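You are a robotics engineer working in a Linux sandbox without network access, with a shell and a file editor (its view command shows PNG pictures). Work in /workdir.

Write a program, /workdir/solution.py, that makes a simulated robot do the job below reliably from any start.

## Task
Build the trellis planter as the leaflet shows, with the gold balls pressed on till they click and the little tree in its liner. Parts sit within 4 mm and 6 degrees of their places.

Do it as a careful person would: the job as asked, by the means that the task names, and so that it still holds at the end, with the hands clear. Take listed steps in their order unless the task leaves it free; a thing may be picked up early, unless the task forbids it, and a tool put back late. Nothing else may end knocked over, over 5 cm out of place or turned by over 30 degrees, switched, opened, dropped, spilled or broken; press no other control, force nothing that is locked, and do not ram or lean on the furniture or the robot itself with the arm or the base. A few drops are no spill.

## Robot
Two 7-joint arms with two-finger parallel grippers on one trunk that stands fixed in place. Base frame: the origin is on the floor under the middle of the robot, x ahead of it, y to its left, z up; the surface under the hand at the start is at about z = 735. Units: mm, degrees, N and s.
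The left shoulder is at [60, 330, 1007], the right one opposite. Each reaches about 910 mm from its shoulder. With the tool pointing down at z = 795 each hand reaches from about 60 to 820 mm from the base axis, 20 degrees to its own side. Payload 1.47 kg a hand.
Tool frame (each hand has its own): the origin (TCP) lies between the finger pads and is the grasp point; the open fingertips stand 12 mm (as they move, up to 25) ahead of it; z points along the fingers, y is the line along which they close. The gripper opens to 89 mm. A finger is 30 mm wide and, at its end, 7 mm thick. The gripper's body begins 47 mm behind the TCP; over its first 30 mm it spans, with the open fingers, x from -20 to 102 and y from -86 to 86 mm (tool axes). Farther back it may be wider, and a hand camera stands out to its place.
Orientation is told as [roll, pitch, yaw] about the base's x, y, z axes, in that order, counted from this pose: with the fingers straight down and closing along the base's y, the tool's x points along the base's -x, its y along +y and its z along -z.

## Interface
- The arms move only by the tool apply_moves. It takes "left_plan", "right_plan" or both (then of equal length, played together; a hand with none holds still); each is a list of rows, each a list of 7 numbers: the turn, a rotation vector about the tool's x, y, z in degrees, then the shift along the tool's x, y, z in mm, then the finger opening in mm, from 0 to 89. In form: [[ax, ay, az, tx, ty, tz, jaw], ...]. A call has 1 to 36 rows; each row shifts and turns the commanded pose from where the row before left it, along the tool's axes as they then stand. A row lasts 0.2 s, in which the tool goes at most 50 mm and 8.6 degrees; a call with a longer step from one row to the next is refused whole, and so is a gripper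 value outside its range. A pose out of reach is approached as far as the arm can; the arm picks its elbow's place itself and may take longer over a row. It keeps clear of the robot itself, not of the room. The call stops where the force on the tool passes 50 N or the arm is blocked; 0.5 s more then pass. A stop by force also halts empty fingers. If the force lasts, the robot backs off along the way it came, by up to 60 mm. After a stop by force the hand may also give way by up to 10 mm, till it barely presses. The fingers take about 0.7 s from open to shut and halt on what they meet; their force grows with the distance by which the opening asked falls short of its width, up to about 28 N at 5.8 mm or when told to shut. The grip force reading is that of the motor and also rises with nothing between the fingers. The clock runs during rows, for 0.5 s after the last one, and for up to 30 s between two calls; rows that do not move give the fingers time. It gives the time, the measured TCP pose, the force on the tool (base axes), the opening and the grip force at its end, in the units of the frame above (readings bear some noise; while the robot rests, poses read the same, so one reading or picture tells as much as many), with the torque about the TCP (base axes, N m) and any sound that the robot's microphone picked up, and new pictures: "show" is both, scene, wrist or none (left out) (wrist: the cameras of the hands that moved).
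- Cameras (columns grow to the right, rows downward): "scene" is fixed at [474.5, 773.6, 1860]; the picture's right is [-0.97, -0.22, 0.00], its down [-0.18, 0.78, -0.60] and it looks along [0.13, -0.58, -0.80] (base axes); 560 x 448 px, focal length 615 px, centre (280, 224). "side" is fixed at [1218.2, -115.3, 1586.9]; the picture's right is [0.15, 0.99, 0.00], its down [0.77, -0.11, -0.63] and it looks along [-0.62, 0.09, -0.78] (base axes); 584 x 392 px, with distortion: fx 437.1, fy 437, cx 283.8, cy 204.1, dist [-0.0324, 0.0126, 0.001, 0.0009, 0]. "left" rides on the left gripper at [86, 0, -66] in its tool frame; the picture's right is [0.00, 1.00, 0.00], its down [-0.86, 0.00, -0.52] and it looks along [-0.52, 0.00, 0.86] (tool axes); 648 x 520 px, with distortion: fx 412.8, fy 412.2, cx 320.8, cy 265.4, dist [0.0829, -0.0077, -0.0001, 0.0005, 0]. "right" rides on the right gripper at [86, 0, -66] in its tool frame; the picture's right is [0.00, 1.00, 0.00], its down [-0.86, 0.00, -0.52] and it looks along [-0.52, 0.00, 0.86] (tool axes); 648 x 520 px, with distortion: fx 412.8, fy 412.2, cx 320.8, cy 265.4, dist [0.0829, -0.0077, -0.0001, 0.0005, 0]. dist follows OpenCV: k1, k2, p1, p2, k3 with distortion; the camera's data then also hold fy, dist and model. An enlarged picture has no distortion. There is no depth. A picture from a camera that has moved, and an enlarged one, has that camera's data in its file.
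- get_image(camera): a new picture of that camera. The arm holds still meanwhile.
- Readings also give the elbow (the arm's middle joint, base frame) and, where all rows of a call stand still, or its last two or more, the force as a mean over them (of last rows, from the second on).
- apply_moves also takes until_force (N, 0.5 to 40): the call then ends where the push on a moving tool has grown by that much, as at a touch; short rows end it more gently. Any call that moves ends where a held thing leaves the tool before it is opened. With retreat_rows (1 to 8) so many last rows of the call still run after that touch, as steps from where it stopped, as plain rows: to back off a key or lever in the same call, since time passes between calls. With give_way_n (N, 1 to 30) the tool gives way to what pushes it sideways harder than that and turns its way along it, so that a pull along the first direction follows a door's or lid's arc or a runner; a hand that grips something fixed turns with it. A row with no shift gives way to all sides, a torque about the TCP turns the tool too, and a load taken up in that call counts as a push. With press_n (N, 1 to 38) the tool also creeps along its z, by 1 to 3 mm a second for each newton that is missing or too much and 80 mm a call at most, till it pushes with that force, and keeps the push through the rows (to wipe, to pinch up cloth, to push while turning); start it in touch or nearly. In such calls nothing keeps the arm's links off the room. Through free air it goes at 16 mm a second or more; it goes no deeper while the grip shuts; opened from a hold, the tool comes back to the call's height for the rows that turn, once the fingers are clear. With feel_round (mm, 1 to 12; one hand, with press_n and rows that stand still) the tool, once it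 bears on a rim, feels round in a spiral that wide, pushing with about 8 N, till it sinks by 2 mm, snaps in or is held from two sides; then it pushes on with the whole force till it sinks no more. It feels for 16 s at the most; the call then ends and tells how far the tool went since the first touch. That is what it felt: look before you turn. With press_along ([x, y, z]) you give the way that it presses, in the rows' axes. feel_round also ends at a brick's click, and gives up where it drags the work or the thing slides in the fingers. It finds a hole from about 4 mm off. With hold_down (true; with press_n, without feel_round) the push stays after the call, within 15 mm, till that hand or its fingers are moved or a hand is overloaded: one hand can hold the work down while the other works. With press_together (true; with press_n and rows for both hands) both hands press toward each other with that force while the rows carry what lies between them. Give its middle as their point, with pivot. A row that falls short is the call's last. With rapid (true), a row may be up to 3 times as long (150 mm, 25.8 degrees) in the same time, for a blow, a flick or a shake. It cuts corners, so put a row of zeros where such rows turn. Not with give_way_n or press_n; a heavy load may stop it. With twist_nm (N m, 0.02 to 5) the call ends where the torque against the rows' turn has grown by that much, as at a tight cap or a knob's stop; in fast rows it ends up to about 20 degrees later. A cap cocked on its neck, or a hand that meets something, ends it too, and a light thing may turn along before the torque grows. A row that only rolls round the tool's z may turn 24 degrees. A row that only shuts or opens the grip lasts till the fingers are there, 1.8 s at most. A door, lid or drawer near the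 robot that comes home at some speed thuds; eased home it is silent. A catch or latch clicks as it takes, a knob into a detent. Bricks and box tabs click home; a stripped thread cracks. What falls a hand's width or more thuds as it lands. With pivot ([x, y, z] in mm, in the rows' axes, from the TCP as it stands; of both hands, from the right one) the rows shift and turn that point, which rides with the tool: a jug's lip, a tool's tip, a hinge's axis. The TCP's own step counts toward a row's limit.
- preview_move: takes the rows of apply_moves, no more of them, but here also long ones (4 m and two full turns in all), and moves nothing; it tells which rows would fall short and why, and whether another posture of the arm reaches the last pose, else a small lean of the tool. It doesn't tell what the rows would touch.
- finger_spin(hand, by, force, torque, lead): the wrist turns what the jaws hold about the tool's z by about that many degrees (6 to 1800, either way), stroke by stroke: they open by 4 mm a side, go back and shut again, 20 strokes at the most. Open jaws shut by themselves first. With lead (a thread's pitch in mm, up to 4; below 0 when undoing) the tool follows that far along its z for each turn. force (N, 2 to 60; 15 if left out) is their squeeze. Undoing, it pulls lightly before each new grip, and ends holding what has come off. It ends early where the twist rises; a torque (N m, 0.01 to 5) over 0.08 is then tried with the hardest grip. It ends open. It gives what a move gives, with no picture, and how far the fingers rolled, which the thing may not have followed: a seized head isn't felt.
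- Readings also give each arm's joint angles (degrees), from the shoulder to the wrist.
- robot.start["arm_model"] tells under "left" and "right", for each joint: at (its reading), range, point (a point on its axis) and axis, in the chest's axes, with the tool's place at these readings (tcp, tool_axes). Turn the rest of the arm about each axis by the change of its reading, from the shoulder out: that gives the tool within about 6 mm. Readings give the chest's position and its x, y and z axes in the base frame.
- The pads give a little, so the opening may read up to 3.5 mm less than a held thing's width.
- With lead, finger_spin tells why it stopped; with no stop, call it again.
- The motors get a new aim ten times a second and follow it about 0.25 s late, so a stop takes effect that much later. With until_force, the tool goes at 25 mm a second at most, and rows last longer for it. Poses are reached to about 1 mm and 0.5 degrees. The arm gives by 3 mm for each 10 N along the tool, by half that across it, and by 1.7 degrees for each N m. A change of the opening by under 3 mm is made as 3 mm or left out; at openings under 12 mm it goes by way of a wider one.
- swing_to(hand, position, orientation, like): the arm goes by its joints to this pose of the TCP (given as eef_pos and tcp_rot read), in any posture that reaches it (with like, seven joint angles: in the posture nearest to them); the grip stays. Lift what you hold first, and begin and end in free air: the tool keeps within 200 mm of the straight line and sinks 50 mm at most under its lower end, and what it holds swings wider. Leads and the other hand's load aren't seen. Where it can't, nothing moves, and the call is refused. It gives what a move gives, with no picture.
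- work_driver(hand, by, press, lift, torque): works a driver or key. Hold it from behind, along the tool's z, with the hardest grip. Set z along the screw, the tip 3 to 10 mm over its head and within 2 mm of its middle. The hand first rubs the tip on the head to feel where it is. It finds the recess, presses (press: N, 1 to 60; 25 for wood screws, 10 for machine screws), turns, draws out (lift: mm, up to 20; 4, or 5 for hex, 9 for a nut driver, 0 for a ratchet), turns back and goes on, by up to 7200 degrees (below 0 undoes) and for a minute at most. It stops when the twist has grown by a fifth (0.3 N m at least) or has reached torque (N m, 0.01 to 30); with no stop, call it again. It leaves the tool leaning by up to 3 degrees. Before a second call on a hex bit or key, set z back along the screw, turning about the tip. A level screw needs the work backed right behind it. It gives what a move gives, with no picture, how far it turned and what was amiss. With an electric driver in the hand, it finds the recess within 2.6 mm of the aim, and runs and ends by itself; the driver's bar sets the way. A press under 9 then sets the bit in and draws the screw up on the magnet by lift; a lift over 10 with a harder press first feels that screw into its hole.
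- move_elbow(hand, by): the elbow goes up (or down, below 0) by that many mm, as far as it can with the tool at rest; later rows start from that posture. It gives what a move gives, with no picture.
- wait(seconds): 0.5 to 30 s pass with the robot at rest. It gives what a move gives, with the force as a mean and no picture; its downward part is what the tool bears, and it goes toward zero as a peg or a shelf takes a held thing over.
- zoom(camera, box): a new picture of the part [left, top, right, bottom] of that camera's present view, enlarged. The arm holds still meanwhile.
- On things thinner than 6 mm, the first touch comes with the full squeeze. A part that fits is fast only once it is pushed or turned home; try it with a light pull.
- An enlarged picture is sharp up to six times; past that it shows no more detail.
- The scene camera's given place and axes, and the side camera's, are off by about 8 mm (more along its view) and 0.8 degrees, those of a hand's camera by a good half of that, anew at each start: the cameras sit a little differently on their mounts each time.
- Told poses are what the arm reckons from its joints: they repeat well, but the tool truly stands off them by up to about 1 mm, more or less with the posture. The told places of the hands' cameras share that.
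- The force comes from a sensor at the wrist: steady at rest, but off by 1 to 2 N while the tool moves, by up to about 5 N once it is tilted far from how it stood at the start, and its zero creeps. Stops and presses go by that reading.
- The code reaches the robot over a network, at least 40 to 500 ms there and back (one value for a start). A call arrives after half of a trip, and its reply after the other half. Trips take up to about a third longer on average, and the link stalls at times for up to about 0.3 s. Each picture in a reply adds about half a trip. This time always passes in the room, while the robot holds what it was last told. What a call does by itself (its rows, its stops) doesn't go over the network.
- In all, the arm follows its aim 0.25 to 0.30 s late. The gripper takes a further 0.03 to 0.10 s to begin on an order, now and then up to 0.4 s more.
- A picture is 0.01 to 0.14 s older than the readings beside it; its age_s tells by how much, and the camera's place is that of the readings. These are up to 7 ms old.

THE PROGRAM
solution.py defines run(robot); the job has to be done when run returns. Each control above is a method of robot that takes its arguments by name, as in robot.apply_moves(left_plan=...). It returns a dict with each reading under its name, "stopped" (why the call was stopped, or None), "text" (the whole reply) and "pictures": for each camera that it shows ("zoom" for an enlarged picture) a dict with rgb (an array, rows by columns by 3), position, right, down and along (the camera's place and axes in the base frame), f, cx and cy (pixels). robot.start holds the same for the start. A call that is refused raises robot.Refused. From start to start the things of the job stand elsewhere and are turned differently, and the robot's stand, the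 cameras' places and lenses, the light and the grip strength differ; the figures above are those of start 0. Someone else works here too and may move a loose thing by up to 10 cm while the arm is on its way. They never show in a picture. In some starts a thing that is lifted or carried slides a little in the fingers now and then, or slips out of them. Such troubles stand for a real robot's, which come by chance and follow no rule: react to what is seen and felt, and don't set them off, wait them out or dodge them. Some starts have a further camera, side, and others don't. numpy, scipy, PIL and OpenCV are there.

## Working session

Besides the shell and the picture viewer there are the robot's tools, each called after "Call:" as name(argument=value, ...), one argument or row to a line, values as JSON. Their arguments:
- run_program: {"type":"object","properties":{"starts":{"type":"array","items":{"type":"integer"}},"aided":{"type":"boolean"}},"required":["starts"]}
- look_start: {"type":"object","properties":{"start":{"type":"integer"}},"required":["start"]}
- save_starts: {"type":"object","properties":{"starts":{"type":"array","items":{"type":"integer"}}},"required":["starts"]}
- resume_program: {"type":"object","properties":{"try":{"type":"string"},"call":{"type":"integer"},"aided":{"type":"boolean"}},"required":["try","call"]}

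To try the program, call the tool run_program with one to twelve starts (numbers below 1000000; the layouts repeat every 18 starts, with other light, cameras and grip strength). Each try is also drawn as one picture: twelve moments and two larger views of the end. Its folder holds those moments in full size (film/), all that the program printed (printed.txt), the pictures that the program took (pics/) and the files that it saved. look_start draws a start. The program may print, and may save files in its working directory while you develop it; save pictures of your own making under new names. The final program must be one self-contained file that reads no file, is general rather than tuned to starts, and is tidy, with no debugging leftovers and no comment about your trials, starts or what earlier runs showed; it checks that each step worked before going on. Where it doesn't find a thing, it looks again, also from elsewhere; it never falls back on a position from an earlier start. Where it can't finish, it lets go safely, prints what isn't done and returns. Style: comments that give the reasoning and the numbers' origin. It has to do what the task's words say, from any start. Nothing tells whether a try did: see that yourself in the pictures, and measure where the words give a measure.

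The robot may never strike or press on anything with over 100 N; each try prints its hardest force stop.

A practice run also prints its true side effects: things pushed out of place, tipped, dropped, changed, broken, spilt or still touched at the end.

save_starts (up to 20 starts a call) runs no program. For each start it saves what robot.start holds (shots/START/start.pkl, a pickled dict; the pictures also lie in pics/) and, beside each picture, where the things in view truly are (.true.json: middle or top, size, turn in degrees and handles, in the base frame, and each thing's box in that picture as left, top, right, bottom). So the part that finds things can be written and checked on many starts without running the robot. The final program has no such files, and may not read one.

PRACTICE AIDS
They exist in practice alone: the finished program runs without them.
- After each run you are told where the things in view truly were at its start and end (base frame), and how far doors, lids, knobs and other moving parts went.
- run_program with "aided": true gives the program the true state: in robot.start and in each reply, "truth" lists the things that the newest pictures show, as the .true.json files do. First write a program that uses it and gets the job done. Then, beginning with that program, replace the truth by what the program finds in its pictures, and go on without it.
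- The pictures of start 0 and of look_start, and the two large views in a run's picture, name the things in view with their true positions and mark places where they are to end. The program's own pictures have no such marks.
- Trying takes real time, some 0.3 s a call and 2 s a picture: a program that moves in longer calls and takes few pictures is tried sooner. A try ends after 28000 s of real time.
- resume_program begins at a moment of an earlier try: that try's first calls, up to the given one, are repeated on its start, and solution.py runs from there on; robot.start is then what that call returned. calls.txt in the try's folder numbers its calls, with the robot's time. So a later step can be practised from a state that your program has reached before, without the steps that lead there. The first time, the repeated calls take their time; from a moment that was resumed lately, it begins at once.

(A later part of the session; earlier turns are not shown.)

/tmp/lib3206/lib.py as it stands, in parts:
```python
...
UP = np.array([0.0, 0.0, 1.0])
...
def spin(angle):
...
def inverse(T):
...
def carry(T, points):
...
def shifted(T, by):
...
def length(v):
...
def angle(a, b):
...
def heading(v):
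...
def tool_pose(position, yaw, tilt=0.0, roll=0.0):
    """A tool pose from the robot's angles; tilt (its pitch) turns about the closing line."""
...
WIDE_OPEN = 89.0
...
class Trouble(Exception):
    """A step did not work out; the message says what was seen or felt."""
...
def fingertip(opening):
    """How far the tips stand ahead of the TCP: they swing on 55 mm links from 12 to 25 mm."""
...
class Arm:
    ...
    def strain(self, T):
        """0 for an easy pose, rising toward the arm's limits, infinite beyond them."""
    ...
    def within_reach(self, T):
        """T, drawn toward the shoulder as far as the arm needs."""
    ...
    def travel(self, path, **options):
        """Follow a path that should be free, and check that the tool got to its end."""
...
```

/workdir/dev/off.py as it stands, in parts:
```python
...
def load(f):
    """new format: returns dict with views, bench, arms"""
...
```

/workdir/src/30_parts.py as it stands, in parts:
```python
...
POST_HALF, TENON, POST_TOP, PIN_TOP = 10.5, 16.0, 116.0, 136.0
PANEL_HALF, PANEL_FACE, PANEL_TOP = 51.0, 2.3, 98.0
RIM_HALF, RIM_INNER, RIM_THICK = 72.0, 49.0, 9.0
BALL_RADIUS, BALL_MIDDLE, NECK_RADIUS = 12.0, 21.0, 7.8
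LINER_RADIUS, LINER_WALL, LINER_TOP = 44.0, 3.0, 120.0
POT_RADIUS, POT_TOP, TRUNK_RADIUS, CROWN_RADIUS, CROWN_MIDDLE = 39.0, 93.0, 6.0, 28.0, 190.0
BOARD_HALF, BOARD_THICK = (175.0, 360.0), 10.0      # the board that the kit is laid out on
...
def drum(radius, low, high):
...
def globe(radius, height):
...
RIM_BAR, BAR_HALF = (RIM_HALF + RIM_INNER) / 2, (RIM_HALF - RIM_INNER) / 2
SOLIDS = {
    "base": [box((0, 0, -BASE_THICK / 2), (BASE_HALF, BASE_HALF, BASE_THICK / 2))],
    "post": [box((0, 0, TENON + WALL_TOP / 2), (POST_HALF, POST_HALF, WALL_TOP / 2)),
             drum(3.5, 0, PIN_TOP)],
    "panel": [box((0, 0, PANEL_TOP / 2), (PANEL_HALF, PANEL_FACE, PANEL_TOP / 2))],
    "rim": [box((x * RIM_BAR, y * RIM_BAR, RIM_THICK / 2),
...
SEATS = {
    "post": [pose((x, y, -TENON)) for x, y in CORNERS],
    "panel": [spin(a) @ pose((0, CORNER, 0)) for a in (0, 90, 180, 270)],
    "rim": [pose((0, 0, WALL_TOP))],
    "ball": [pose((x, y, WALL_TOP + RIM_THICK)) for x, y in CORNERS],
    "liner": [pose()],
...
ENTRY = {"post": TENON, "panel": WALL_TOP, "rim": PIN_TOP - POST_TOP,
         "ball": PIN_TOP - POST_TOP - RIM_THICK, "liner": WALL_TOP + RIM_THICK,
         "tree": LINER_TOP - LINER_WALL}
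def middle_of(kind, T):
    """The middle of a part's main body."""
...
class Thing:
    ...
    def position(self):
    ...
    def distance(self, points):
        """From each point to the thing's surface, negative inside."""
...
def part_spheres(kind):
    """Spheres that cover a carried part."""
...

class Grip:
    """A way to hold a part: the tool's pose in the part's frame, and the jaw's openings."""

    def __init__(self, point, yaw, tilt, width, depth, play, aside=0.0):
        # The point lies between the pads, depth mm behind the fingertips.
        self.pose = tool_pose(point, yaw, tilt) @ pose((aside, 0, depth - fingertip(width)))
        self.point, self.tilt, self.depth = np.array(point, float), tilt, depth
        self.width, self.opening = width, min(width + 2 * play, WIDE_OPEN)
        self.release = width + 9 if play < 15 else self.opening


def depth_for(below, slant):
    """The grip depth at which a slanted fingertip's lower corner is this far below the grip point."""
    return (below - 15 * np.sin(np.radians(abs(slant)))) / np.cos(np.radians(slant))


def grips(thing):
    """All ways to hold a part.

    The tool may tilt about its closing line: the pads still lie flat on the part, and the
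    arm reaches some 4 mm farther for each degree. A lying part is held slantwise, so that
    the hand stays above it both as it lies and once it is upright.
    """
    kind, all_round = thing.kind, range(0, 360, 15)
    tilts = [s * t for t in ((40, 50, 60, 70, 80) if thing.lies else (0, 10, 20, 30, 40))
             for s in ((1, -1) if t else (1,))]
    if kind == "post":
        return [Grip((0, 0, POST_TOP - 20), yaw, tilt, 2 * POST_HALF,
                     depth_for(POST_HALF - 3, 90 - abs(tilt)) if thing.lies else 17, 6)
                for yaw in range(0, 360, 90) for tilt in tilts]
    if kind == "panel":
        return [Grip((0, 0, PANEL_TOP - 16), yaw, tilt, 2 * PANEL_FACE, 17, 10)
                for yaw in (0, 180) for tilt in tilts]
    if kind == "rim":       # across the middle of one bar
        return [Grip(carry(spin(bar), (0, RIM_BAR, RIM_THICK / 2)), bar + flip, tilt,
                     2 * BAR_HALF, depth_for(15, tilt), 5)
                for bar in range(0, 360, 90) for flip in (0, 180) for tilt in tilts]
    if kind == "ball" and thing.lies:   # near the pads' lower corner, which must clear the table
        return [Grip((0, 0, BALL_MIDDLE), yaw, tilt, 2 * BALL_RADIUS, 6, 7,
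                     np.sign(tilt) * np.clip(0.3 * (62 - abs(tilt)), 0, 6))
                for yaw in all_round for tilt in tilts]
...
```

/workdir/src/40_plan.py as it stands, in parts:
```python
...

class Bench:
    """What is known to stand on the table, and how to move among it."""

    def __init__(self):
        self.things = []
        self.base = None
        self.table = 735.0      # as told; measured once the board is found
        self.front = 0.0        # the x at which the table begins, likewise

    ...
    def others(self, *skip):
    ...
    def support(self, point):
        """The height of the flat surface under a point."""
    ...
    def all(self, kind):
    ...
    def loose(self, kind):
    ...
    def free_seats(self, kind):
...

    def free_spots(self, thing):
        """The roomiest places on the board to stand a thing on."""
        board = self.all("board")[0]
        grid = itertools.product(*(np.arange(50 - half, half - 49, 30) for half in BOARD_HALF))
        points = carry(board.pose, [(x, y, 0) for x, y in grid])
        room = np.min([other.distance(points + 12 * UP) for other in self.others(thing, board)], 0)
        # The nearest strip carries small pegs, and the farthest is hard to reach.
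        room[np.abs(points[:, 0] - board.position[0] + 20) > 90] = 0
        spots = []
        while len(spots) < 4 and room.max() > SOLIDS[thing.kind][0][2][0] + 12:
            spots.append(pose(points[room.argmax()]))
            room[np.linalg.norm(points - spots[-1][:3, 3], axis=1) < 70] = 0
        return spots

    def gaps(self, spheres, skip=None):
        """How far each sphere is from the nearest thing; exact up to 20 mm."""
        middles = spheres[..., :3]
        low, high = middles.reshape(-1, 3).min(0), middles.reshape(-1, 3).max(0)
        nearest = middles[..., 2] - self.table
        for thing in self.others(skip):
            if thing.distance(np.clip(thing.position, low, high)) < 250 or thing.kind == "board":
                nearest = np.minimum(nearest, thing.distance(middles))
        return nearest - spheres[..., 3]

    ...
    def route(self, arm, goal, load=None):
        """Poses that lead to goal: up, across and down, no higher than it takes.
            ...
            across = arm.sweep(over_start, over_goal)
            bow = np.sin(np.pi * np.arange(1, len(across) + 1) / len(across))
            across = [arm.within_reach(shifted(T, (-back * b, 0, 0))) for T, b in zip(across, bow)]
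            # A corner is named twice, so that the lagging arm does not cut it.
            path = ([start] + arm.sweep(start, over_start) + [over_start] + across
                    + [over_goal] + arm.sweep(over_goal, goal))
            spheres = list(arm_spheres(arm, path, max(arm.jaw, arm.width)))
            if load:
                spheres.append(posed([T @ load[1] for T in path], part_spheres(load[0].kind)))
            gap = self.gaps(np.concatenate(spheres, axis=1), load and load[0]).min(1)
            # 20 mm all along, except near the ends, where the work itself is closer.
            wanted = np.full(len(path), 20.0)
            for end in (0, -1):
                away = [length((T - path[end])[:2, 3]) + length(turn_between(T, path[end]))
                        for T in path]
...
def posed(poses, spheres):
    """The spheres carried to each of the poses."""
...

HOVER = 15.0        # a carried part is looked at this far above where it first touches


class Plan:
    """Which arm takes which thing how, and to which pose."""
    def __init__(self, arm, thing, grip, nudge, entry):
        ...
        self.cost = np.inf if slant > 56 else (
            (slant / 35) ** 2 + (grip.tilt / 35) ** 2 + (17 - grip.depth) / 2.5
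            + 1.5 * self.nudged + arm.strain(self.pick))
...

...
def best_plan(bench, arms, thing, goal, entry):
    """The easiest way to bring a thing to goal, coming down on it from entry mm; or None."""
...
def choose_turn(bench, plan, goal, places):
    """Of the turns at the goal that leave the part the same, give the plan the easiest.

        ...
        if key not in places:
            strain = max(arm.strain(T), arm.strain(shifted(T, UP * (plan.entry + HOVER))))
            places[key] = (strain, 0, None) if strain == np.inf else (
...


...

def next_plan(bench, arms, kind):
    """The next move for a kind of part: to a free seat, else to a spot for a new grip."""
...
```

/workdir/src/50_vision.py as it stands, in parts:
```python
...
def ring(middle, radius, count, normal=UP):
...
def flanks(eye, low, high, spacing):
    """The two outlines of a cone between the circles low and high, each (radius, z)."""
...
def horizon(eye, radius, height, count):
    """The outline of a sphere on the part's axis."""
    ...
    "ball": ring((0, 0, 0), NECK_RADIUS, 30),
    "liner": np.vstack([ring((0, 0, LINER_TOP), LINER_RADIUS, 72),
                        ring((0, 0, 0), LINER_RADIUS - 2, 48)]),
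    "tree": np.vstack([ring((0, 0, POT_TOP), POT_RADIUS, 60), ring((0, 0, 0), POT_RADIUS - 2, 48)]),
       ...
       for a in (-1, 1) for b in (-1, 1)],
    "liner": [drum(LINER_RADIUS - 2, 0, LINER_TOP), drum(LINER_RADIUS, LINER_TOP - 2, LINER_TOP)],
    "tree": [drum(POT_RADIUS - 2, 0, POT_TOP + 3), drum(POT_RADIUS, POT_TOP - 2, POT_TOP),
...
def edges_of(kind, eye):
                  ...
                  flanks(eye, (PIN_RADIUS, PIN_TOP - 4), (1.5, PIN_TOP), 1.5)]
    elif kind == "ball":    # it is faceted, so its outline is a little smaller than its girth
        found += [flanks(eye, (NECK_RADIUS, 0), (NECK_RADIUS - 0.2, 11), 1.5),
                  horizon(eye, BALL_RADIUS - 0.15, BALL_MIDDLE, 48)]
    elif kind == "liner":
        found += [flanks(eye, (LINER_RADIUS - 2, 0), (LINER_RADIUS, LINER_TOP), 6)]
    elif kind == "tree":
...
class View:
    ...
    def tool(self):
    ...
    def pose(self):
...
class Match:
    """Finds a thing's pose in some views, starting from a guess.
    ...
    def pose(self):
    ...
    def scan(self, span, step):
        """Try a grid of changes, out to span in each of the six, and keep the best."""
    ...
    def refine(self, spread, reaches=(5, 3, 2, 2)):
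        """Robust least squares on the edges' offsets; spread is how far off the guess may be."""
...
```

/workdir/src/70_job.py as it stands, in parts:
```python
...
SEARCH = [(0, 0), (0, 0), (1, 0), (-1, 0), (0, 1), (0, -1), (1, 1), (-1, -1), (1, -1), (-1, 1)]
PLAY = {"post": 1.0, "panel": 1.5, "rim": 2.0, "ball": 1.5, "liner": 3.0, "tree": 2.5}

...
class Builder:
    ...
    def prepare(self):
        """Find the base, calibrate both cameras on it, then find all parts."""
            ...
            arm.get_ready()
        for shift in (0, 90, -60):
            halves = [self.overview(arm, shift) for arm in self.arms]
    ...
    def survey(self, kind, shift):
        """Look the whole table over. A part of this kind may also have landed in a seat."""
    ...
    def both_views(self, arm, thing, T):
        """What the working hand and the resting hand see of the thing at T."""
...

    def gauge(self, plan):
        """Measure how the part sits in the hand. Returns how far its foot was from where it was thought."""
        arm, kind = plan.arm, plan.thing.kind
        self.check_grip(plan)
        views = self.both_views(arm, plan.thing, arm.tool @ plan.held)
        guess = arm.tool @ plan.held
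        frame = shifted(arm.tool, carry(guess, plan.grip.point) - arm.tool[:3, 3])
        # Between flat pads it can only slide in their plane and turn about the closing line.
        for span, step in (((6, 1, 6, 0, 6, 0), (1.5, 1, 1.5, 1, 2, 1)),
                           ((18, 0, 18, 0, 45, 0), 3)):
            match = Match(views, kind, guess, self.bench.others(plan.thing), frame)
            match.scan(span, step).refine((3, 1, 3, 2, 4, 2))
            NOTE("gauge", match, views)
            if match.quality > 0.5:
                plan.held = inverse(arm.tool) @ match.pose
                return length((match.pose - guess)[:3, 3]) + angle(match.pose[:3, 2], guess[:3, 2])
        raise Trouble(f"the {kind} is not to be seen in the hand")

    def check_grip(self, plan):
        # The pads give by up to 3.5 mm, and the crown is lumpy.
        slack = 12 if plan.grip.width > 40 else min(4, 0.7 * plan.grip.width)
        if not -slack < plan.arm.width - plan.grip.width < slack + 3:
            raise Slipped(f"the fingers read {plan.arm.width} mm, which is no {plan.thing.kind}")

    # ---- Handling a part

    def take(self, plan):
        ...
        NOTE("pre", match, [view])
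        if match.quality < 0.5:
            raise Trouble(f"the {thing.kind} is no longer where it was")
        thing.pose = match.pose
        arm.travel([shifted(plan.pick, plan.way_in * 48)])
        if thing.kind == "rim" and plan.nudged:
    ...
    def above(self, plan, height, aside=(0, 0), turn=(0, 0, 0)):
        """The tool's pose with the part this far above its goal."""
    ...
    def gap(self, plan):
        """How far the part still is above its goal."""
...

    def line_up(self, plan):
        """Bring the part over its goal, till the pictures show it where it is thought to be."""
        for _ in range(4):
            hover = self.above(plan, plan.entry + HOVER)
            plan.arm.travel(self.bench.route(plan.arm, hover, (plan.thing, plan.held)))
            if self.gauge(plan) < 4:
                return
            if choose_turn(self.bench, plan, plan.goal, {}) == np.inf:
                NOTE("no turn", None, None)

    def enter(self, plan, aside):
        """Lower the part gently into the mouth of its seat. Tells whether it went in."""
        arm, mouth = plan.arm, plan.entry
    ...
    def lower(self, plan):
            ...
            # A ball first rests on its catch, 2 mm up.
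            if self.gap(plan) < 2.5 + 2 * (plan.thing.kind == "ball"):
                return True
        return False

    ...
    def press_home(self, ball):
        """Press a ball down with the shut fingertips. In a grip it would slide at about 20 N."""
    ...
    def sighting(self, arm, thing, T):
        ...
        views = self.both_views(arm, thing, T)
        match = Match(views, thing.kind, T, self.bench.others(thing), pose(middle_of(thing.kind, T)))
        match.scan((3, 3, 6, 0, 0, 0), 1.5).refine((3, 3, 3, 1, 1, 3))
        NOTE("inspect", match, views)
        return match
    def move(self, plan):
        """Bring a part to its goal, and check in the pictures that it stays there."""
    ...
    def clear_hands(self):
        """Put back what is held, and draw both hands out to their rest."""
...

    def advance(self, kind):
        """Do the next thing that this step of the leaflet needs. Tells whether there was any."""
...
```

```bash
cd /workdir/runs; for r in 007_start0 007_start1 008_start2 008_start3 008_start4 008_start5 008_start6 008_start7; do echo "== $r left: $(grep -c 'left the tool' $r/log.txt)"; grep -E 'GAUGE (post|panel|rim|ball)|left the tool' $r/log.txt | tr -d '[]' | awk '/GAUGE/{printf "%s(%s,%s,%s) ", substr($2,1,2),$7,$9,$11} /left the/{printf "DROP "}'; echo; done; grep -B8 'left the tool' 007_start*/log.txt | sed 's/ q \[[^]]*\]//' | cut -c1-200; grep -l 'left the tool' 00[2-6]*/log.txt 00[2-6]*/printed.txt
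```

```text
== 007_start0 left: 0
po(-0.1,0.6,-0.3) po(-0.1,0.2,-0.) po(-0.4,0.5,0.1) po(-1.6,-0.3,0.6) po(-0.7,0.4,0.7) pa(-0.4,0.4,0.) pa(-2.3,-1.1,0.2) pa(-0.1,0.2,-0.3) pa(0.7,-0.1,0.6) ri(0.2,0.7,0.2) ba(-1.,-0.2,1.5) ba(-1.4,-0.8,2.6) ba(-1.,0.1,1.7) ba(0.9,-0.5,0.6) 
== 007_start1 left: 0
po(-0.4,0.6,0.5) po(-1.,-0.,0.3) po(-0.2,0.1,0.) po(-0.6,0.6,0.1) po(-0.1,-0.2,-0.1) pa(-0.1,-0.,0.3) pa(-0.1,-0.7,0.1) pa(1.1,5.9,-0.9) pa(0.,0.1,-0.) pa(-0.1,4.1,-0.1) pa(0.2,-0.1,0.1) ri(0.1,1.1,0.1) ba(-0.7,-1.,2.3) ba(-0.2,-0.6,2.1) ba(-0.5,-0.6,1.8) ba(-0.2,-0.9,3.) ba(-0.3,-0.,1.) 
== 008_start2 left: 0
po(0.6,-0.9,-0.2) po(0.3,-0.2,0.) po(0.3,0.5,0.3) po(0.3,-0.5,-0.) pa(0.1,-0.7,0.5) pa(0.3,0.4,0.4) pa(1.5,-0.6,-0.4) pa(1.5,0.1,-0.2) ri(-0.6,0.9,0.1) ba(-0.4,-1.7,-0.3) ba(0.1,-1.2,4.1) ba(0.2,-0.1,0.) ba(1.1,-1.4,1.4) ba(0.,0.2,2.8) 
== 008_start3 left: 0
po(-0.5,0.1,0.2) po(0.4,-1.1,-0.2) po(0.1,-0.3,-0.1) po(-0.7,0.2,0.1) pa(-0.7,0.2,0.4) pa(-1.2,-0.8,0.7) pa(-0.9,0.3,0.7) pa(1.,0.7,-0.3) ri(-0.1,1.8,-0.2) ba(-1.,-0.,2.) ba(-1.1,-0.8,3.8) ba(-0.1,0.2,-0.1) ba(-0.8,-0.9,3.2) ba(-1.4,1.8,-0.3) ba(-1.4,-0.1,3.8) ba(2.1,-1.5,-2.5) ba(-1.7,1.3,1.9) 
== 008_start4 left: 0
po(-0.1,0.2,0.4) po(0.9,-1.5,0.1) po(0.1,-0.,-0.1) po(0.,-0.9,0.2) po(-0.3,-0.6,0.1) pa(-0.1,-0.2,0.6) pa(-0.1,-0.1,0.4) pa(-0.3,0.1,0.3) pa(-0.4,-1.1,0.) ri(-0.5,-0.6,0.1) ba(-2.1,1.7,1.4) ba(-0.5,-1.9,3.1) ba(-0.7,0.8,-0.) ba(-0.,-0.5,2.) ba(2.,-3.1,-5.5) ba(-2.6,0.2,21.) ba(2.1,-2.1,-5.) ba(-0.3,0.4,-0.3) 
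== 008_start5 left: 0
po(0.9,-1.1,-0.3) po(-0.4,-0.2,0.) po(0.9,-0.1,0.1) po(0.9,-0.9,-0.5) pa(-0.4,0.3,0.5) pa(-0.1,0.1,0.4) pa(1.1,-1.5,-0.2) pa(-0.4,-0.1,-0.) ri(0.2,0.2,-0.) ba(0.2,0.7,3.4) ba(-0.5,0.6,-0.1) ba(-1.2,-0.8,3.) ba(1.2,-1.2,-0.9) ba(-0.8,-0.7,3.8) ba(-3.1,0.3,9.3) ba(-3.2,-0.3,9.2) ba(1.1,0.2,-4.3) ba(1.3,-1.5,-1.5) ba(0.5,-1.4,0.7) 
== 008_start6 left: 3
po(1.6,-0.6,-0.8) po(0.5,-0.2,-0.3) po(0.2,-0.,-0.3) po(0.1,0.1,0.2) po(1.2,0.4,-0.2) pa(-2.7,4.8,0.4) pa(-1.2,7.5,-0.6) pa(-0.3,-0.2,0.2) pa(0.9,-1.8,-0.3) pa(0.8,-1.2,0.4) pa(0.2,-0.7,0.3) ri(0.2,2.6,1.) ba(0.1,-0.4,0.6) ba(0.3,-0.9,3.) ba(-0.3,0.,1.4) DROP ba(1.9,-1.8,-1.8) ba(1.8,-1.8,-4.3) DROP ba(-4.3,4.6,-1.1) ba(5.7,-9.3,41.) ba(0.7,-1.,-2.8) ba(0.9,-1.2,-3.5) DROP 
== 008_start7 left: 0
po(-0.9,1.7,-0.1) po(-0.7,0.7,0.) po(0.4,1.5,-0.5) po(-0.1,0.8,-0.5) pa(-0.5,0.6,0.1) pa(-1.1,0.4,-0.1) pa(1.,0.3,0.9) pa(-0.6,0.4,0.3) ri(-2.,-0.4,-0.4) ba(-1.1,-0.5,2.2) ba(0.5,0.2,2.3) ba(-1.,-0.7,1.7) ba(-1.6,0.1,2.1) 
005_start1/log.txt
```

```bash
cd /workdir/runs; grep -B12 -A2 'left the tool' 005_start1/log.txt | sed 's/ q \[[^]]*\]//' | cut -c1-230; grep -n -A3 'kind == "ball"' 005_start1/solution.py | head -30; sed -n '/^PLAN panel/,/^PLAN rim/p' 008_start6/log.txt | head -40 | sed 's/ q \[[^]]*\]//' | cut -c1-160
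```

```text
286 apply l 519.7 3 [673.6, 147.9, 911.7] [-0.1, -10.0, -120.2] F [0.6, 0.6, 1.0] [-0.05, 0.03, 0.0] w 23.5 27.7  
289 apply l 521.9 1 [673.6, 147.9, 911.6] [-0.1, -10.0, -120.2] F [0.1, 0.6, 0.0] [-0.08, 0.02, 0.01] w 31.9 0.1  
290 apply l 524.2 8 [679.6, 157.3, 975.6] [-0.1, -10.0, -120.2] F [0.2, 0.6, 0.0] [-0.09, 0.03, -0.01] w 31.9 0.1  
done (array([ 0., -1.,  2.]), -119.0, 0)
PLAN ball left [764. 231. 745.] -> [673.  32. 876.] tilt 10 cost 0.92 cpu 0.2
293 apply l 531.9 27 [756.4, 241.1, 849.8] [0.1, 10.0, 118.0] F [0.1, 0.7, -0.1] [-0.11, 0.02, -0.01] w 38.0 0.2  
pre (array([0., 0., 0.]), -62.0, 0)
296 apply l 534.7 1 [758.2, 237.5, 825.2] [0.1, 10.0, 118.0] F [0.4, 0.3, -0.2] [-0.06, 0.06, -0.01] w 38.0 0.0  
297 apply l 537.7 12 [762.2, 230.9, 781.4] [0.1, 10.0, 118.0] F [0.3, 0.2, 0.4] [-0.04, 0.05, -0.01] w 38.0 0.0  
298 apply l 539.7 1 [761.7, 230.9, 781.5] [0.0, 10.1, 118.0] F [0.8, 0.2, 1.4] [-0.06, 0.0, -0.01] w 23.5 28.4  
299 apply l 541.9 8 [761.7, 230.7, 810.3] [0.1, 10.0, 118.0] F [0.3, 0.6, -0.2] [-0.11, 0.04, -0.01] w 23.5 28.3  
lift (array([-0.9,  1.6,  0.4]), -62.0, 2)
302 apply l 544.7 25 [762.2, 230.0, 911.2] [0.1, 10.0, 118.0] F [0.4, 0.4, -0.1] [-0.06, 0.05, -0.01] w 0.0 23.4 stopped in row 5 (left hand): the held thing left the tool; the commanded pose is now the measured one 
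hover (array([-90.5, -80.7,   2.2]), -119.0, 0)
TROUBLE lost
348:    if kind == "ball":
349-        return np.array([[0, 0, BALL_MIDDLE, BALL_RADIUS], [0, 0, 7, 9]])
350-    radius, top = (LINER_RADIUS, LINER_TOP) if kind == "liner" else (POT_RADIUS, POT_TOP)
351-    wall = [beads(*carry(spin(a), [(radius - 9, 0, 9), (radius - 9, 0, top - 9)]), 11, 4)
--
402:    if kind == "ball":
403-        return [Grip((0, 0, BALL_MIDDLE), yaw, tilt, 2 * BALL_RADIUS, 10, 7)
404-                for yaw in range(0, 360, 15) for tilt in tilts]
405-    if kind == "liner":     # it is as wide as the open jaws, so by its wall
PLAN panel left [682.3 169.  745.1] tilt 0 -> [614.4 -53.  767.2] grip 10 cost 0.2 
168 ap r 292 25  [385.8 -422.3 1092.7] [-0.2 -35.1 53.4] F [-0.1 -0.3 -0.9] w 30.0 0.1  
169 ap r 293 1  [385.9 -422.3 1092.7] [-0.2 -35.1 53.4] F [-0.2 -0.3 -0.9] w 88.8 0.1  
170 ap l 302 36  [677.8 181.3 1011.9] [0.2 9.9 89.3] F [-0.1 0.2 -0.2] w 24.4 0.1  
171 ap l 303 6  [682.7 180.1 903.2] [0.3 9.9 89.4] F [-0.6 0.3 0.3] w 24.4 0.0  
  PRE panel q 0.94 n 145 [-0.5  0.4 -0.   0.   0.   0.9] vs [-0.9 -0.6  0.1] tilt 0.3/0
174 ap l 306 3  [683.0 179.0 881.3] [0.2 9.9 90.4] F [-0.5 0.3 -0.1] w 24.4 0.1  
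175 ap l 309 12 until=6 [681.1 169.6 833.8] [0.5 10.3 90.4] F [-0.5 0.2 0.2] w 24.4 0.0  
176 ap l 310 1  [681.9 169.7 834.1] [0.2 10.3 90.2] F [1.6 0.5 0.3] w 4.8 26.1  
177 ap l 312 8  [682.7 169.6 863.8] [0.7 9.7 90.9] F [-0.2 -0.1 -0.4] w 4.8 26.3  
178 ap l 318 22  [611.8 -52.6 971.5] [0.1 10.0 179.5] F [-0.5 0.4 0.1] w 4.8 26.3  
  watch q 0.90 n 100 [-0.9  0.3 -0.3]
  GAUGE panel q 0.65 n 265 [-2.7 -0.   4.8  0.1  0.4  0.5] vs [-0.3  0.1  8.3] tilt 0.4/0
183 ap l 322 7  [614.1 -53.9 976.3] [0.3 9.7 -179.4] F [-0.6 0.4 -0.3] w 4.8 26.1  
  watch q 0.90 n 100 [-1.   0.1 -0.2]
  GAUGE panel q 0.79 n 271 [-1.2  0.3  7.5 -0.1 -0.6 -0.4] vs [-0.4 -0.8  0.6] tilt 0.5/0
188 ap l 328 7  [615.3 -53.2 984.0] [-0.1 9.9 -180.0] F [-0.9 0.1 -0.6] w 4.8 25.9  
  watch q 0.89 n 100 [-1.   0.2 -0.2]
  GAUGE panel q 0.78 n 271 [-0.3 -0.1 -0.2  0.1  0.2  0. ] vs [-0.3 -0.7  0.3] tilt 0.2/0
193 ap l 332 4 until=4 [610.0 -53.5 980.5] [0.1 14.0 -180.0] F [-0.5 0.3 -0.4] w 4.8 26.8  
194 ap l 333 4 until=4 [609.9 -54.0 976.3] [0.1 14.0 -180.0] F [-0.3 0.7 -0.5] w 4.8 26.2  
195 ap l 339 27 until=4 [614.4 -53.1 954.2] [0.3 9.8 -179.7] F [-0.5 0.3 -0.3] w 4.8 26.0  
  ENTERED True 85.3
196 ap l 344 18 until=5 [615.4 -53.0 876.7] [0.3 9.8 -179.7] F [-0.4 0.0 -0.4] w 4.8 26.3  
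197 ap l 346 12 until=4 [615.1 -53.6 869.8] [0.3 9.9 -179.7] F [-0.4 0.3 0.1] w 4.8 26.0 stopped in row 8 (left hand): TOUCH 
  LOWERED True 0.9
198 ap l 347 1  [615.1 -53.7 869.8] [-0.2 10.1 -179.8] F [-0.3 0.0 -0.1] w 14.0 0.1  
199 ap l 349 9  [602.6 -53.6 938.5] [-0.2 10.1 -179.8] F [-0.5 0.0 -0.7] w 14.0 0.1  
  watch q 0.83 n 100 [-0.6  0.7 -0.8]
  INSPECT panel q 0.81 n 244 [-2.8 -0.1  0.4  0.2 -0.1  0.2] vs [-3.4 -0.1  0.6] tilt 0.3/0
PLAN panel left [740.1 170.  744.1] tilt 1 -> [ 556.4 -111.   767.2] grip 10 cost 1.2 
204 ap l 358 20  [743.1 181.2 901.3] [1.3 9.6 89.6] F [-0.5 0.0 -0.4] w 24.9 0.0  
  PRE panel q 0.89 n 164 [-1.1  0.2  0.1 -0.1 -0.3  0.6] vs [-1.1 -0.3 -0.8] tilt 0.7/0
207 ap l 361 3  [741.4 178.6 880.4] [0.6 9.4 90.5] F [-0.5 -0.2 -0.2] w 24.9 0.0  
208 ap l 364 12 until=6 [739.9 169.1 833.7] [0.2 9.6 90.5] F [-0.5 0.2 -0.4] w 24.9 0.1  
209 ap l 365 1  [740.2 169.3 833.7] [0.2 10.0 90.4] F [0.8 -0.2 -0.2] w 4.8 25.8  
210 ap l 367 7  [740.1 169.3 862.5] [0.9 9.1 90.4] F [-0.7 0.0 -0.8] w 4.8 26.4  
211 ap l 372 22  [556.2 -110.1 972.2] [-0.2 10.3 89.9] F [-0.6 -0.1 -0.7] w 4.8 26.3  
  watch q 0.91 n 90 [-0.8  0.3 -0.5]
  GAUGE panel q 0.68 n 275 [ 0.9  0.3 -1.8  0.  -0.3 -0.1] vs [-0.8 -1.3  1.1] tilt 0.2/0
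```

```bash
cd /workdir && python3 - <<'E'
def sub(f,a,b,n=1):
    s=open(f).read(); assert s.count(a)>=1,(f,a); open(f,'w').write(s.replace(a,b))
def between(f,a,b,new):
    s=open(f).read(); i=s.index(a); j=s.index(b,i) if b else len(s); open(f,'w').write(s[:i]+new+s[j:])
P='src/30_parts.py'
between(P,'class Grip:',None,'''class Grip:
    """A way to hold a part: the tool's pose in the part's frame, and the jaw's openings."""

    def __init__(self, point, yaw, tilt, jaws, depth, aside=0.0):
        self.width, self.opening, self.release = jaws      # holding, taking, letting go
        # The point lies between the pads, depth mm behind the fingertips.
        self.pose = tool_pose(point, yaw, tilt) @ pose((aside, 0, depth - fingertip(self.width)))
        self.point, self.tilt, self.depth = np.array(point, float), tilt, depth


def depth_for(below, slant, aside=0.0):
    """The grip depth at which a slanted fingertip's lower corner is this far below the grip point."""
    slant = np.radians(abs(slant))
    return (below - (15 - abs(aside)) * np.sin(slant)) / np.cos(slant)


def grips(thing):
    """All ways to hold a part. They are as deep as its surroundings allow.

    The tool may tilt about its closing line: the pads still lie flat on the part, and the
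    arm reaches some 4 mm farther for each degree. A lying part is held slantwise, so that
    the hand stays above it both as it lies and once it is upright.
    """
    kind, all_round = thing.kind, range(0, 360, 15)
    tilts = [s * t for t in ((40, 50, 60, 70, 80) if thing.lies else (0, 10, 20, 30, 40))
             for s in ((1, -1) if t else (1,))]
    if kind == "post":
        return [Grip((0, 0, POST_TOP - 20), yaw, tilt, (21, 33, 30),
                     depth_for(POST_HALF - 3, 90 - abs(tilt)) if thing.lies else 17)
                for yaw in range(0, 360, 90) for tilt in tilts]
    if kind == "panel":
        return [Grip((0, 0, PANEL_TOP - 16), yaw, tilt, (4.6, 25, 14), 17)
                for yaw in (0, 180) for tilt in tilts]
    if kind == "rim":       # across the middle of a bar; the shallow grip is for a rim off its rack
        return [Grip(carry(spin(bar), (0, RIM_BAR, RIM_THICK / 2)), bar + flip, tilt,
                     (23, 33, 32), depth_for(below, tilt))
                for bar in range(0, 360, 90) for flip in (0, 180)
                for below, count in ((15, 9), (3, 3)) for tilt in tilts[:count]]
    if kind == "ball" and thing.lies:   # near the pads' lower corner, which must clear the table
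        return [Grip((0, 0, BALL_MIDDLE), yaw, tilt, (24, 38, 33), 6,
                     np.sign(tilt) * np.clip(0.3 * (62 - abs(tilt)), 0, 6))
                for yaw in all_round for tilt in tilts]
    if kind == "ball":      # the shallow grip is for a ball that stands beside the board
        return [Grip((0, 0, BALL_MIDDLE), yaw, tilt, (24, 38, 33),
                     depth_for(below, tilt, 2 * np.sign(tilt)), 2 * np.sign(tilt))
                for yaw in all_round for below, count in ((18.5, 9), (9, 3))
                for tilt in tilts[:count]]
    if kind == "liner":
        # It is as wide as the open jaws, so it is held by its wall, which bows by 3 mm across
        # a pad. The shallow grip stays above the planter's rim.
        return [Grip(carry(spin(at), (0, LINER_RADIUS - 3, LINER_TOP - depth)), at + flip, tilt,
                     (6, 20, 12), depth)
                for at in all_round for flip in (0, 180)
                for depth, count in ((9, 7), (4, 1)) for tilt in tilts[:count]]
    if thing.lies:          # by the trunk, close to the pot's weight
        return [Grip((0, 0, POT_TOP + 33), yaw, tilt, (12, 36, 30), 12)
                for yaw in all_round for tilt in tilts[4:]]
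    # The tree hangs straight from its crown, and the hand stays clear of the planter.
    return [Grip((0, 0, CROWN_MIDDLE), yaw, tilt, (52, WIDE_OPEN, WIDE_OPEN), 22)
            for yaw in all_round for tilt in tilts]


''')
P='src/40_plan.py'
between(P,'    def free_spots','    def gaps','''    def free_spots(self, thing):
        """Places to stand a thing on: where it lies, then roomy ones on the board near by."""
        board, radius = self.all("board")[0], SOLIDS[thing.kind][0][2][0]
        here = middle_of(thing.kind, thing.pose)
        heights = {self.support(point) for point in ring(here, radius + 3, 12)[:, :3]}
        if thing.lies and len(heights) == 1:
            yield pose((*here[:2], heights.pop()))
        grid = itertools.product(*(np.arange(50 - half, half - 49, 30) for half in BOARD_HALF))
        points = carry(board.pose, [(x, y, 0) for x, y in grid])
        room = np.min([other.distance(points + 12 * UP) for other in self.others(thing, board)], 0)
        merit = np.minimum(room - radius, 50) - 0.1 * np.linalg.norm(points - here, axis=1)
        # The nearest strip carries small pegs, and the farthest is hard to reach.
        free = (room > radius + 12) & (np.abs(points[:, 0] - board.position[0] + 20) < 90)
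        while free.any():
            spot = points[free][merit[free].argmax()]
            yield pose(spot)
            free &= np.linalg.norm(points - spot, axis=1) > 70

''')
between(P,'def next_plan',None,'''def seat_plans(bench, arms, thing):
    """For each free seat, the plan that builds the thing in there, or None."""
    # A lying ball can be held by the very fingertips only, so it is first stood up.
    too_loose = thing.kind == "ball" and thing.lies
    return [None if too_loose else
            best_plan(bench, arms, thing, bench.base.pose @ seat, ENTRY[thing.kind])
            for seat in bench.free_seats(thing.kind)]


def stopover(bench, arms, thing):
    """A plan that stands a thing where a new grip, or the other hand, gets it to a seat; or None."""
    for spot in bench.free_spots(thing):
        plan = best_plan(bench, arms, thing, spot, 0)
        if plan:
            before, thing.pose = thing.pose, plan.goal
            onward = seat_plans(bench, arms, thing)
            thing.pose = before
            if any(onward):
                return plan
    return None


def next_plan(bench, arms, kind):
    """The next move for a kind of part: to a free seat, else to a stopover."""
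    things = bench.loose(kind)
    table = [seat_plans(bench, arms, thing) for thing in things]
    # Parts are paired with seats as a whole, so that no part is left with a seat it can't reach.
    pairings = [[row[j] for row, j in zip(table, order)]
                for order in itertools.permutations(range(len(table[0])))]
    plans = min(pairings, key=lambda plans: sum(plan.cost if plan else 99 for plan in plans))
    if not any(plans):
        plans = [stopover(bench, arms, thing) for thing in things]
    if not any(plans):
        raise Trouble(f"neither hand can take a {kind} from where it is")
    return min(filter(None, plans), key=lambda plan: plan.cost)


''')
sub(P,'HOVER = 15.0        # a carried part is looked at this far above where it first touches\n\n\n','')
sub(P,'class Bench:','''SLIDE = 14.0        # how far a part may slide down in the fingers unnoticed
HOVER = SLIDE + 6   # a carried part is looked at this far above where it first touches


class Bench:''')
sub(P,'''                spheres.append(posed([T @ load[1] for T in path], part_spheres(load[0].kind)))
''','''                part = posed([T @ load[1] for T in path], part_spheres(load[0].kind))
                spheres += [part, part - [0, 0, SLIDE, 0]]
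''')
sub(P,'''            # 20 mm all along, except near the ends, where the work itself is closer.
            wanted = np.full(len(path), 20.0)''','''            # 15 mm all along, except near the ends, where the work itself is closer.
            wanted = np.full(len(path), 15.0)''')
sub(P,"(17 - grip.depth) / 2.5","(22 - grip.depth) / 2.5")
V='src/50_vision.py'
sub(V,'''    "liner": np.vstack([ring((0, 0, LINER_TOP), LINER_RADIUS, 72),
                        ring((0, 0, 0), LINER_RADIUS - 2, 48)]),''','''    "liner": np.vstack([ring((0, 0, LINER_TOP - 0.5), LINER_RADIUS - lip, 60) for lip in (0, 1.6)]
                       + [ring((0, 0, 0), LINER_FOOT, 48)]),''')
sub(V,'''    "liner": [drum(LINER_RADIUS - 2, 0, LINER_TOP), drum(LINER_RADIUS, LINER_TOP - 2, LINER_TOP)],''','''    "liner": [drum(radius, low, LINER_TOP - 0.5)
              for radius, low in ((LINER_FOOT, 0), (LINER_RADIUS, LINER_TOP - 2.5))],
    "ball": [globe(BALL_RADIUS - 0.1, BALL_MIDDLE + 0.7), drum(NECK_RADIUS, 0, 12)],''')
sub(V,'''    elif kind == "ball":    # it is faceted, so its outline is a little smaller than its girth
        found += [flanks(eye, (NECK_RADIUS, 0), (NECK_RADIUS - 0.2, 11), 1.5),
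                  horizon(eye, BALL_RADIUS - 0.15, BALL_MIDDLE, 48)]''','''    elif kind == "ball":    # it is faceted, and runs into its neck as a cone
        outline = horizon(eye, BALL_RADIUS - 0.1, BALL_MIDDLE + 0.7, 48)
        found += [flanks(eye, (NECK_RADIUS, 0), (NECK_RADIUS - 0.1, 11), 1.5),
                  outline[outline[:, 2] > 14]]''')
sub(V,"flanks(eye, (LINER_RADIUS - 2, 0), (LINER_RADIUS, LINER_TOP), 6)","flanks(eye, (LINER_FOOT, 0), (LINER_RADIUS, LINER_TOP), 5)")
P='src/30_parts.py'
sub(P,"12.0, 21.0, 7.8","12.0, 21.0, 7.7")
sub(P,"LINER_RADIUS, LINER_WALL, LINER_TOP = 44.0, 3.0, 120.0","LINER_RADIUS, LINER_FOOT, LINER_WALL, LINER_TOP = 44.3, 41.8, 3.0, 120.0")
J='src/70_job.py'
between(J,'    def gauge','    def check_grip','''    def gauge(self, plan):
        """Measure how the part sits in the hand. Returns the correction, in mm plus degrees."""
        arm, kind = plan.arm, plan.thing.kind
        self.check_grip(plan)
        views = self.both_views(arm, plan.thing, arm.tool @ plan.held)
        guess = arm.tool @ plan.held
        # With y along the closing line: between flat pads a part slides in x and, mostly, in z,
        # and turns about y. Only a ball can roll about x as well.
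        frame = pose(carry(guess, plan.grip.point), (0, 0, heading(arm.tool[:3, 1]) - 90))
        usual = (4.5, 1.5, 21, 0, 4, 0), (1.5, 1.5, 1.5, 1, 2, 1)
        wide = (((6, 0, 18, 24, 24, 0), (3, 1, 3, 6, 6, 1)) if kind == "ball"
                else ((12, 0, 21, 0, 45, 0), 3))
        matches = []
        for span, step in (usual, wide):
            match = Match(views, kind, guess, self.bench.others(plan.thing), frame)
            matches.append(match.scan(span, step).refine((3, 2, 8, 3, 4, 2)))
            NOTE("gauge", match, views)
            if match.quality > 0.58:
                break
        match = max(matches, key=lambda match: match.quality - 0.002 * length(match.change))
        if match.quality < 0.4:
            raise Trouble(f"the {kind} is not to be seen in the hand")
        plan.held = inverse(arm.tool) @ match.pose
        return length((match.pose - guess)[:3, 3]) + angle(match.pose[:3, 2], guess[:3, 2])

''')
between(J,'    def line_up','    def enter','''    def line_up(self, plan):
        """Bring the part over its goal, till the pictures show it where it is thought to be."""
        arm = plan.arm
        for _ in range(3):
            if arm.strain(self.above(plan, plan.entry)) == np.inf:      # it has turned in the hand
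                choose_turn(self.bench, plan, plan.goal, {})
            hover = arm.within_reach(self.above(plan, plan.entry + HOVER))
            arm.travel(self.bench.route(arm, hover, (plan.thing, plan.held)))
            if self.gauge(plan) < 5:
                return

''')
sub(J,'''            if self.gap(plan) < 2.5 + 2 * (plan.thing.kind == "ball"):
                return True
''','''            if self.gap(plan) < 2.5 + 2 * (plan.thing.kind == "ball"):
                return True
''')
sub(J,'''        match = Match(views, thing.kind, T, self.bench.others(thing), pose(middle_of(thing.kind, T)))
        match.scan((3, 3, 6, 0, 0, 0), 1.5).refine((3, 3, 3, 1, 1, 3))
''','''        frame = shifted(T, middle_of(thing.kind, T) - T[:3, 3])
        match = Match(views, thing.kind, T, self.bench.others(thing), frame)
        along = 0 if thing.kind == "panel" else 3       # its grooves hide its ends, and hold them
        match.scan((along, 3, 6, 0, 0, 0), 1.5).refine((along, 3, 3, 1, 1, 3))
''')
sub(J,'''        thing.pose = match.pose
        if plan.entry:''','''        thing.pose = plan.goal if plan.entry else match.pose
        if plan.entry:''')
sub(J,'''        if match.quality < 0.5:
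            raise Trouble(f"the {thing.kind} is no longer''','''        if match.quality < 0.42:
            raise Trouble(f"the {thing.kind} is no longer''')
between(J,'    def advance',None,'''    def unpressed(self):
        return [ball for ball in self.bench.all("ball") if ball.seat is not None and not ball.clicked]

    def advance(self, kind):
        """Do the next thing that this step of the leaflet needs."""
        if self.unpressed():
            self.press_home(self.unpressed()[0])
        elif self.bench.loose(kind):
            self.move(next_plan(self.bench, self.arms, kind))
        else:
            raise Trouble(f"no loose {kind} is to be seen")

    def fit_all(self, kind):
        """One step of the leaflet. After a mishap the table is looked over anew."""
        mishaps = 0
        for moves in itertools.count():
            if not self.bench.free_seats(kind) and not self.unpressed():
                return
            if moves > 3 * len(SEATS[kind]) + 2 * mishaps:      # stopover, seat and press for each
                raise Trouble(f"the work on the {kind} makes no headway")
            try:
                self.advance(kind)
            except Trouble as trouble:
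                NOTE("trouble", trouble, None)
                mishaps += 1
                if mishaps > MISHAPS:
                    raise
                print(f"Looking again, as {trouble}.")
                self.clear_hands()
                self.survey(kind, SHIFTS[(mishaps - 1) % len(SHIFTS)])

    def left_to_do(self):
        left = [f"{len(self.bench.free_seats(kind))} x {kind} not built in"
                for kind in SEATS if self.bench.free_seats(kind)]
        return left + ["a ball not pressed home"] * len(self.unpressed())


def NOTE(*a): pass


def run(robot):
    builder = Builder(robot)
    try:
        builder.prepare()
        for kind in SEATS:
            builder.fit_all(kind)
    except (Trouble, robot.Refused) as trouble:
        print(f"Stopping, as {trouble}.")
    try:
        builder.clear_hands()
    except (Trouble, robot.Refused) as trouble:
        print(f"The hands are not back at rest, as {trouble}.")
    left = builder.left_to_do()
    print(f"Not done: {', '.join(left)}." if left else "The planter is built.")
''')
sub(J,'PLAY = {"post"','''SHIFTS = (0, 90, -60)   # the table is looked over from other places each time
MISHAPS = 5             # so many are made good in one step of the leaflet
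PLAY = {"post"''')
s=open(J).read()
a=s.index("SHIFTS = "); b=s.index('PLAY = {'); c=s.index("\n",b)+1
s=s[:a]+s[b:c]+s[a:b]+s[c:]
s=s.replace("for shift in (0, 90, -60):","for shift in SHIFTS:")
open(J,'w').write(s)
E
cd dev; time python3 t7.py 0 1 2 3 4 5 6 7 8 | cut -c1-420 & cd /workdir/dev;  python3 t7.py 9 10 11 12 13 14 15 16 17 | cut -c1-420; wait
```

```text
9: po r 0/0 2.0; po r 0/0 2.0; po r 0/0 2.0; po l 9/10 2.5; pa l 0/0 2.0; pa l 0/0 2.0; pa l 19/-20 3.2; pa l 11/10 5.2; ri l 19/20 9.9; ba l 0/0 4.5; ba l 9/10 5.0; ba l 9/10 5.0; ba l 19/20 7.1; li r 0/0 8.6; tr r 9/10 0.3; cpu 64
10: po l 0/0 2.0; po r 0/0 2.0; po l 9/10 2.2; po r 9/10 2.2; pa l 0/0 2.0; pa l 0/0 2.0; pa l 9/10 2.2; pa l 5/0 5.1; ri l 19/20 8.4; ba l 0/0 4.5; ba l 0/0 4.5; ba r 9/10 5.3; ba l 0/0 6.8; li r 0/0 9.7; tr r 19/20 1.3; cpu 83
11: po r 0/0 2.0; po r 0/0 2.0; po r 9/10 2.5; po r 39/-40 5.6; pa l 0/0 2.0; pa l 0/0 2.0; pa l 19/-20 3.2; pa l 11/10 5.2; ri r 19/20 9.0; ba l 0/0 4.5; ba l 0/0 4.5; ba l 9/10 5.0; ba l 29/-30 7.8; li>spot[ 750. -230.] r 9/10 5.8; li r 0/0 8.5; tr r 9/10 0.3; cpu 93
12: po l 0/0 2.0; po r 0/0 2.0; po l 9/10 2.2; po r 9/10 2.2; pa l 0/0 2.0; pa l 0/0 2.0; pa l 9/10 2.2; pa l 5/0 5.1; ri l 19/20 8.4; ba l 0/0 4.5; ba l 0/0 4.5; ba l 0/0 4.5; ba l 19/-20 6.4; [ROUTE [639.2 132.2  48.6] ]li r 0/0 10.7; tr r 19/20 0.9; cpu 93
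13: po r 0/0 2.0; po r 0/0 2.0; po r 0/0 2.0; po r 19/20 3.8; pa l 0/0 2.0; pa l 0/0 2.0; pa l 19/-20 3.2; pa l 11/10 5.2; ri r 19/20 9.0; ba l 0/0 4.5; ba l 0/0 4.5; ba l 9/10 4.6; ba*>spot[603.8 372.9] l 19/60 12.8; ba l 9/10 6.2; li r 0/0 10.1; tr r 9/10 0.3; cpu 51
14: po r 0/0 2.0; po r 0/0 2.0; po r 0/0 2.0; po l 9/10 2.5; pa l 0/0 2.0; pa l 0/0 2.0; pa l 19/-20 3.2; pa l 11/10 5.2; ri l 19/20 9.4; ba l 0/0 4.5; ba l 0/0 4.5; ba l 19/20 6.9; ba*>spot[623.6 446.2] l 18/60 12.6; ba l 9/10 6.2; li r 0/0 8.5; tr r 9/10 0.3; cpu 37
15: po r 0/0 2.0; po r 0/0 2.0; po r 0/0 2.0; po r 9/10 2.2; pa l 0/0 2.0; pa l 0/0 2.0; pa l 19/20 2.8; pa l 20/-20 6.8; TROUBLE neither hand can take a rim from where it iscpu 11
16: po r 0/0 2.0; po r 0/0 2.0; po r 9/-10 2.2; po l 39/-40 6.0; pa l 0/0 2.1; pa l 9/10 2.2; pa l 9/10 2.6; pa l 5/0 5.1; ri l 19/20 8.4; ba l 0/0 4.5; ba l 0/0 4.5; ba l 0/0 4.5; ba l 29/-30 7.3; li>spot[ 750. -150.] r 19/20 5.9; li r 0/0 8.8; tr r 19/20 0.7; cpu 92
17: po l 0/0 2.0; po r 0/0 2.0; po l 9/10 2.2; po r 9/10 2.2; pa l 0/0 2.0; pa l 0/0 2.0; pa l 9/10 2.2; pa l 5/0 5.1; ri l 19/20 8.4; ba l 0/0 4.5; ba l 0/0 4.5; ba l 0/0 4.5; ba l 29/30 7.3; li l 0/0 9.1; tr*>spot[ 714.  -337.2] r 32/60 8.0; tr r 19/20 0.9; cpu 54
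Still running in the background as job /tmp/bash_jobs.1000/5a41ba35fa57 (pid 3319).
```

```bash
cd /workdir; sleep 45; cat /tmp/bash_jobs.1000/5a41ba35fa57/stdout | tail -9 | sed 's/po .*ri /ri /'; kill -- -$(cat /tmp/bash_jobs.1000/5a41ba35fa57/pid) 2>/dev/null; sed -i 's/arm.strain(shifted(T, UP \* (plan.entry + HOVER))))/arm.strain(shifted(T, UP * (plan.entry + 10))))/' src/40_plan.py; cd dev; timeout 500 python3 -m cProfile -s cumtime t7.py 15 | head -32 | cut -c1-330
```

```text
0: ri r 19/20 9.0; ba l 0/0 4.5; ba l 0/0 4.5; ba r 0/0 4.7; ba l 29/30 7.6; li r 0/0 8.5; tr r 9/10 0.3; cpu 64
1: ri l 19/20 8.4; ba l 0/0 4.5; ba l 0/0 4.5; ba l 0/0 4.5; ba l 9/10 5.0; li>spot[ 750. -190.] r 19/20 5.9; li r 0/0 9.7; tr l 19/20 0.7; cpu 66
2: ri l 19/20 9.4; ba l 0/0 4.5; ba l 0/0 4.5; ba l 9/10 5.0; ba r 19/-20 6.4; li r 0/0 8.5; tr r 9/10 0.3; cpu 98
3: ri r 19/20 9.0; ba l 0/0 4.5; ba l 0/0 4.5; ba l 0/0 5.0; ba r 9/10 5.4; li r 0/0 8.5; tr*>spot[ 714.  -435.7] r 32/60 7.8; tr r 9/10 0.3; cpu 87
4: ri r 19/20 9.0; ba r 0/0 4.5; ba l 0/0 4.5; ba l 9/-10 5.3; [ROUTE [640.7 131.3  82.9] ]ba*>spot[527.4 453.3] l 18/60 13.2; ba l 9/10 6.2; li>spot[ 750. -170.] r 29/30 6.7; li r 0/0 8.5; tr r 9/10 0.3; cpu 71
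5: ri l 19/20 8.4; ba l 0/0 4.5; ba l 0/0 4.5; ba l 0/0 4.5; ba l 9/10 5.0; li>spot[ 750. -220.] r 19/20 6.2; li r 0/0 9.7; tr l 19/20 0.7; cpu 80
6: ri r 19/20 8.4; ba l 0/0 4.5; ba r 19/-20 6.0; ba l 19/20 6.8; ba*>spot[638.1 322.6] l 18/60 12.6; ba l 29/30 7.5; li r 0/0 8.5; tr r 19/20 0.7; cpu 61
7: ri l 19/20 9.4; ba l 0/0 4.5; ba l 0/0 4.5; ba l 9/10 5.0; ba l 29/30 7.5; li r 0/0 8.5; tr r 9/10 0.3; cpu 53
8: ri r 19/20 8.4; ba l 0/0 4.8; ba l 0/0 6.8; ba l 9/10 7.7; ba*>spot[624.  401.5] l 18/60 12.9; ba l 19/20 6.6; li r 0/0 8.5; tr r 9/10 0.2; cpu 48
15: po r 0/0 2.0; po r 0/0 2.0; po r 0/0 2.0; po r 9/10 2.2; pa l 0/0 2.0; pa l 0/0 2.0; pa l 19/20 2.8; pa l 20/-20 6.7; TROUBLE neither hand can take a rim from where it iscpu 15
         12491027 function calls (12465464 primitive calls) in 16.017 seconds

   Ordered by: cumulative time

   ncalls  tottime  percall  cumtime  percall filename:lineno(function)
    528/1    0.006    0.000   16.018   16.018 {built-in method builtins.exec}
        1    0.000    0.000   16.018   16.018 t7.py:1(<module>)
        1    0.001    0.001   15.298   15.298 t7.py:17(dry)
        9    0.000    0.000   14.029    1.559 lib.py:736(next_plan)
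       69    0.014    0.000   14.017    0.203 lib.py:664(best_plan)
      948    0.038    0.000   11.204    0.012 lib.py:636(access)
     1536    0.007    0.000   11.106    0.007 lib.py:548(room)
     3113    0.229    0.000    8.137    0.003 lib.py:538(gaps)
       21    0.005    0.000    8.068    0.384 lib.py:714(seat_plans)
   139378    2.300    0.000    7.527    0.000 lib.py:356(distance)
        1    0.002    0.002    5.961    5.961 lib.py:723(stopover)
    26134    1.205    0.000    4.366    0.000 lib.py:155(posture)
   660137    1.961    0.000    3.734    0.000 _linalg.py:2623(norm)
     1577    0.033    0.000    3.647    0.002 lib.py:596(arm_spheres)
   828318    2.704    0.000    2.704    0.000 {method 'reduce' of 'numpy.ufunc' objects}
   344263    0.948    0.000    2.681    0.000 lib.py:58(unit)
     8856    0.035    0.000    2.331    0.000 lib.py:606(__init__)
      281    0.009    0.000    2.212    0.008 lib.py:679(choose_turn)
    12057    0.019    0.000    2.019    0.000 lib.py:172(strain)
       72    0.004    0.000    1.770    0.025 __init__.py:1(<module>)
   209935    0.092    0.000    1.561    0.000 {method 'max' of 'numpy.ndarray' objects}
   209935    0.055    0.000    1.469    0.000 _methods.py:41(_amax)
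       16    0.010    0.001    1.130    0.071 lib.py:553(route)
    39871    0.180    0.000    1.002    0.000 lib.py:63(angle)
    26440    0.063    0.000    0.998    0.000 lib.py:372(beads)
   149603    0.661    0.000    0.995    0.000 lib.py:27(inverse)
```

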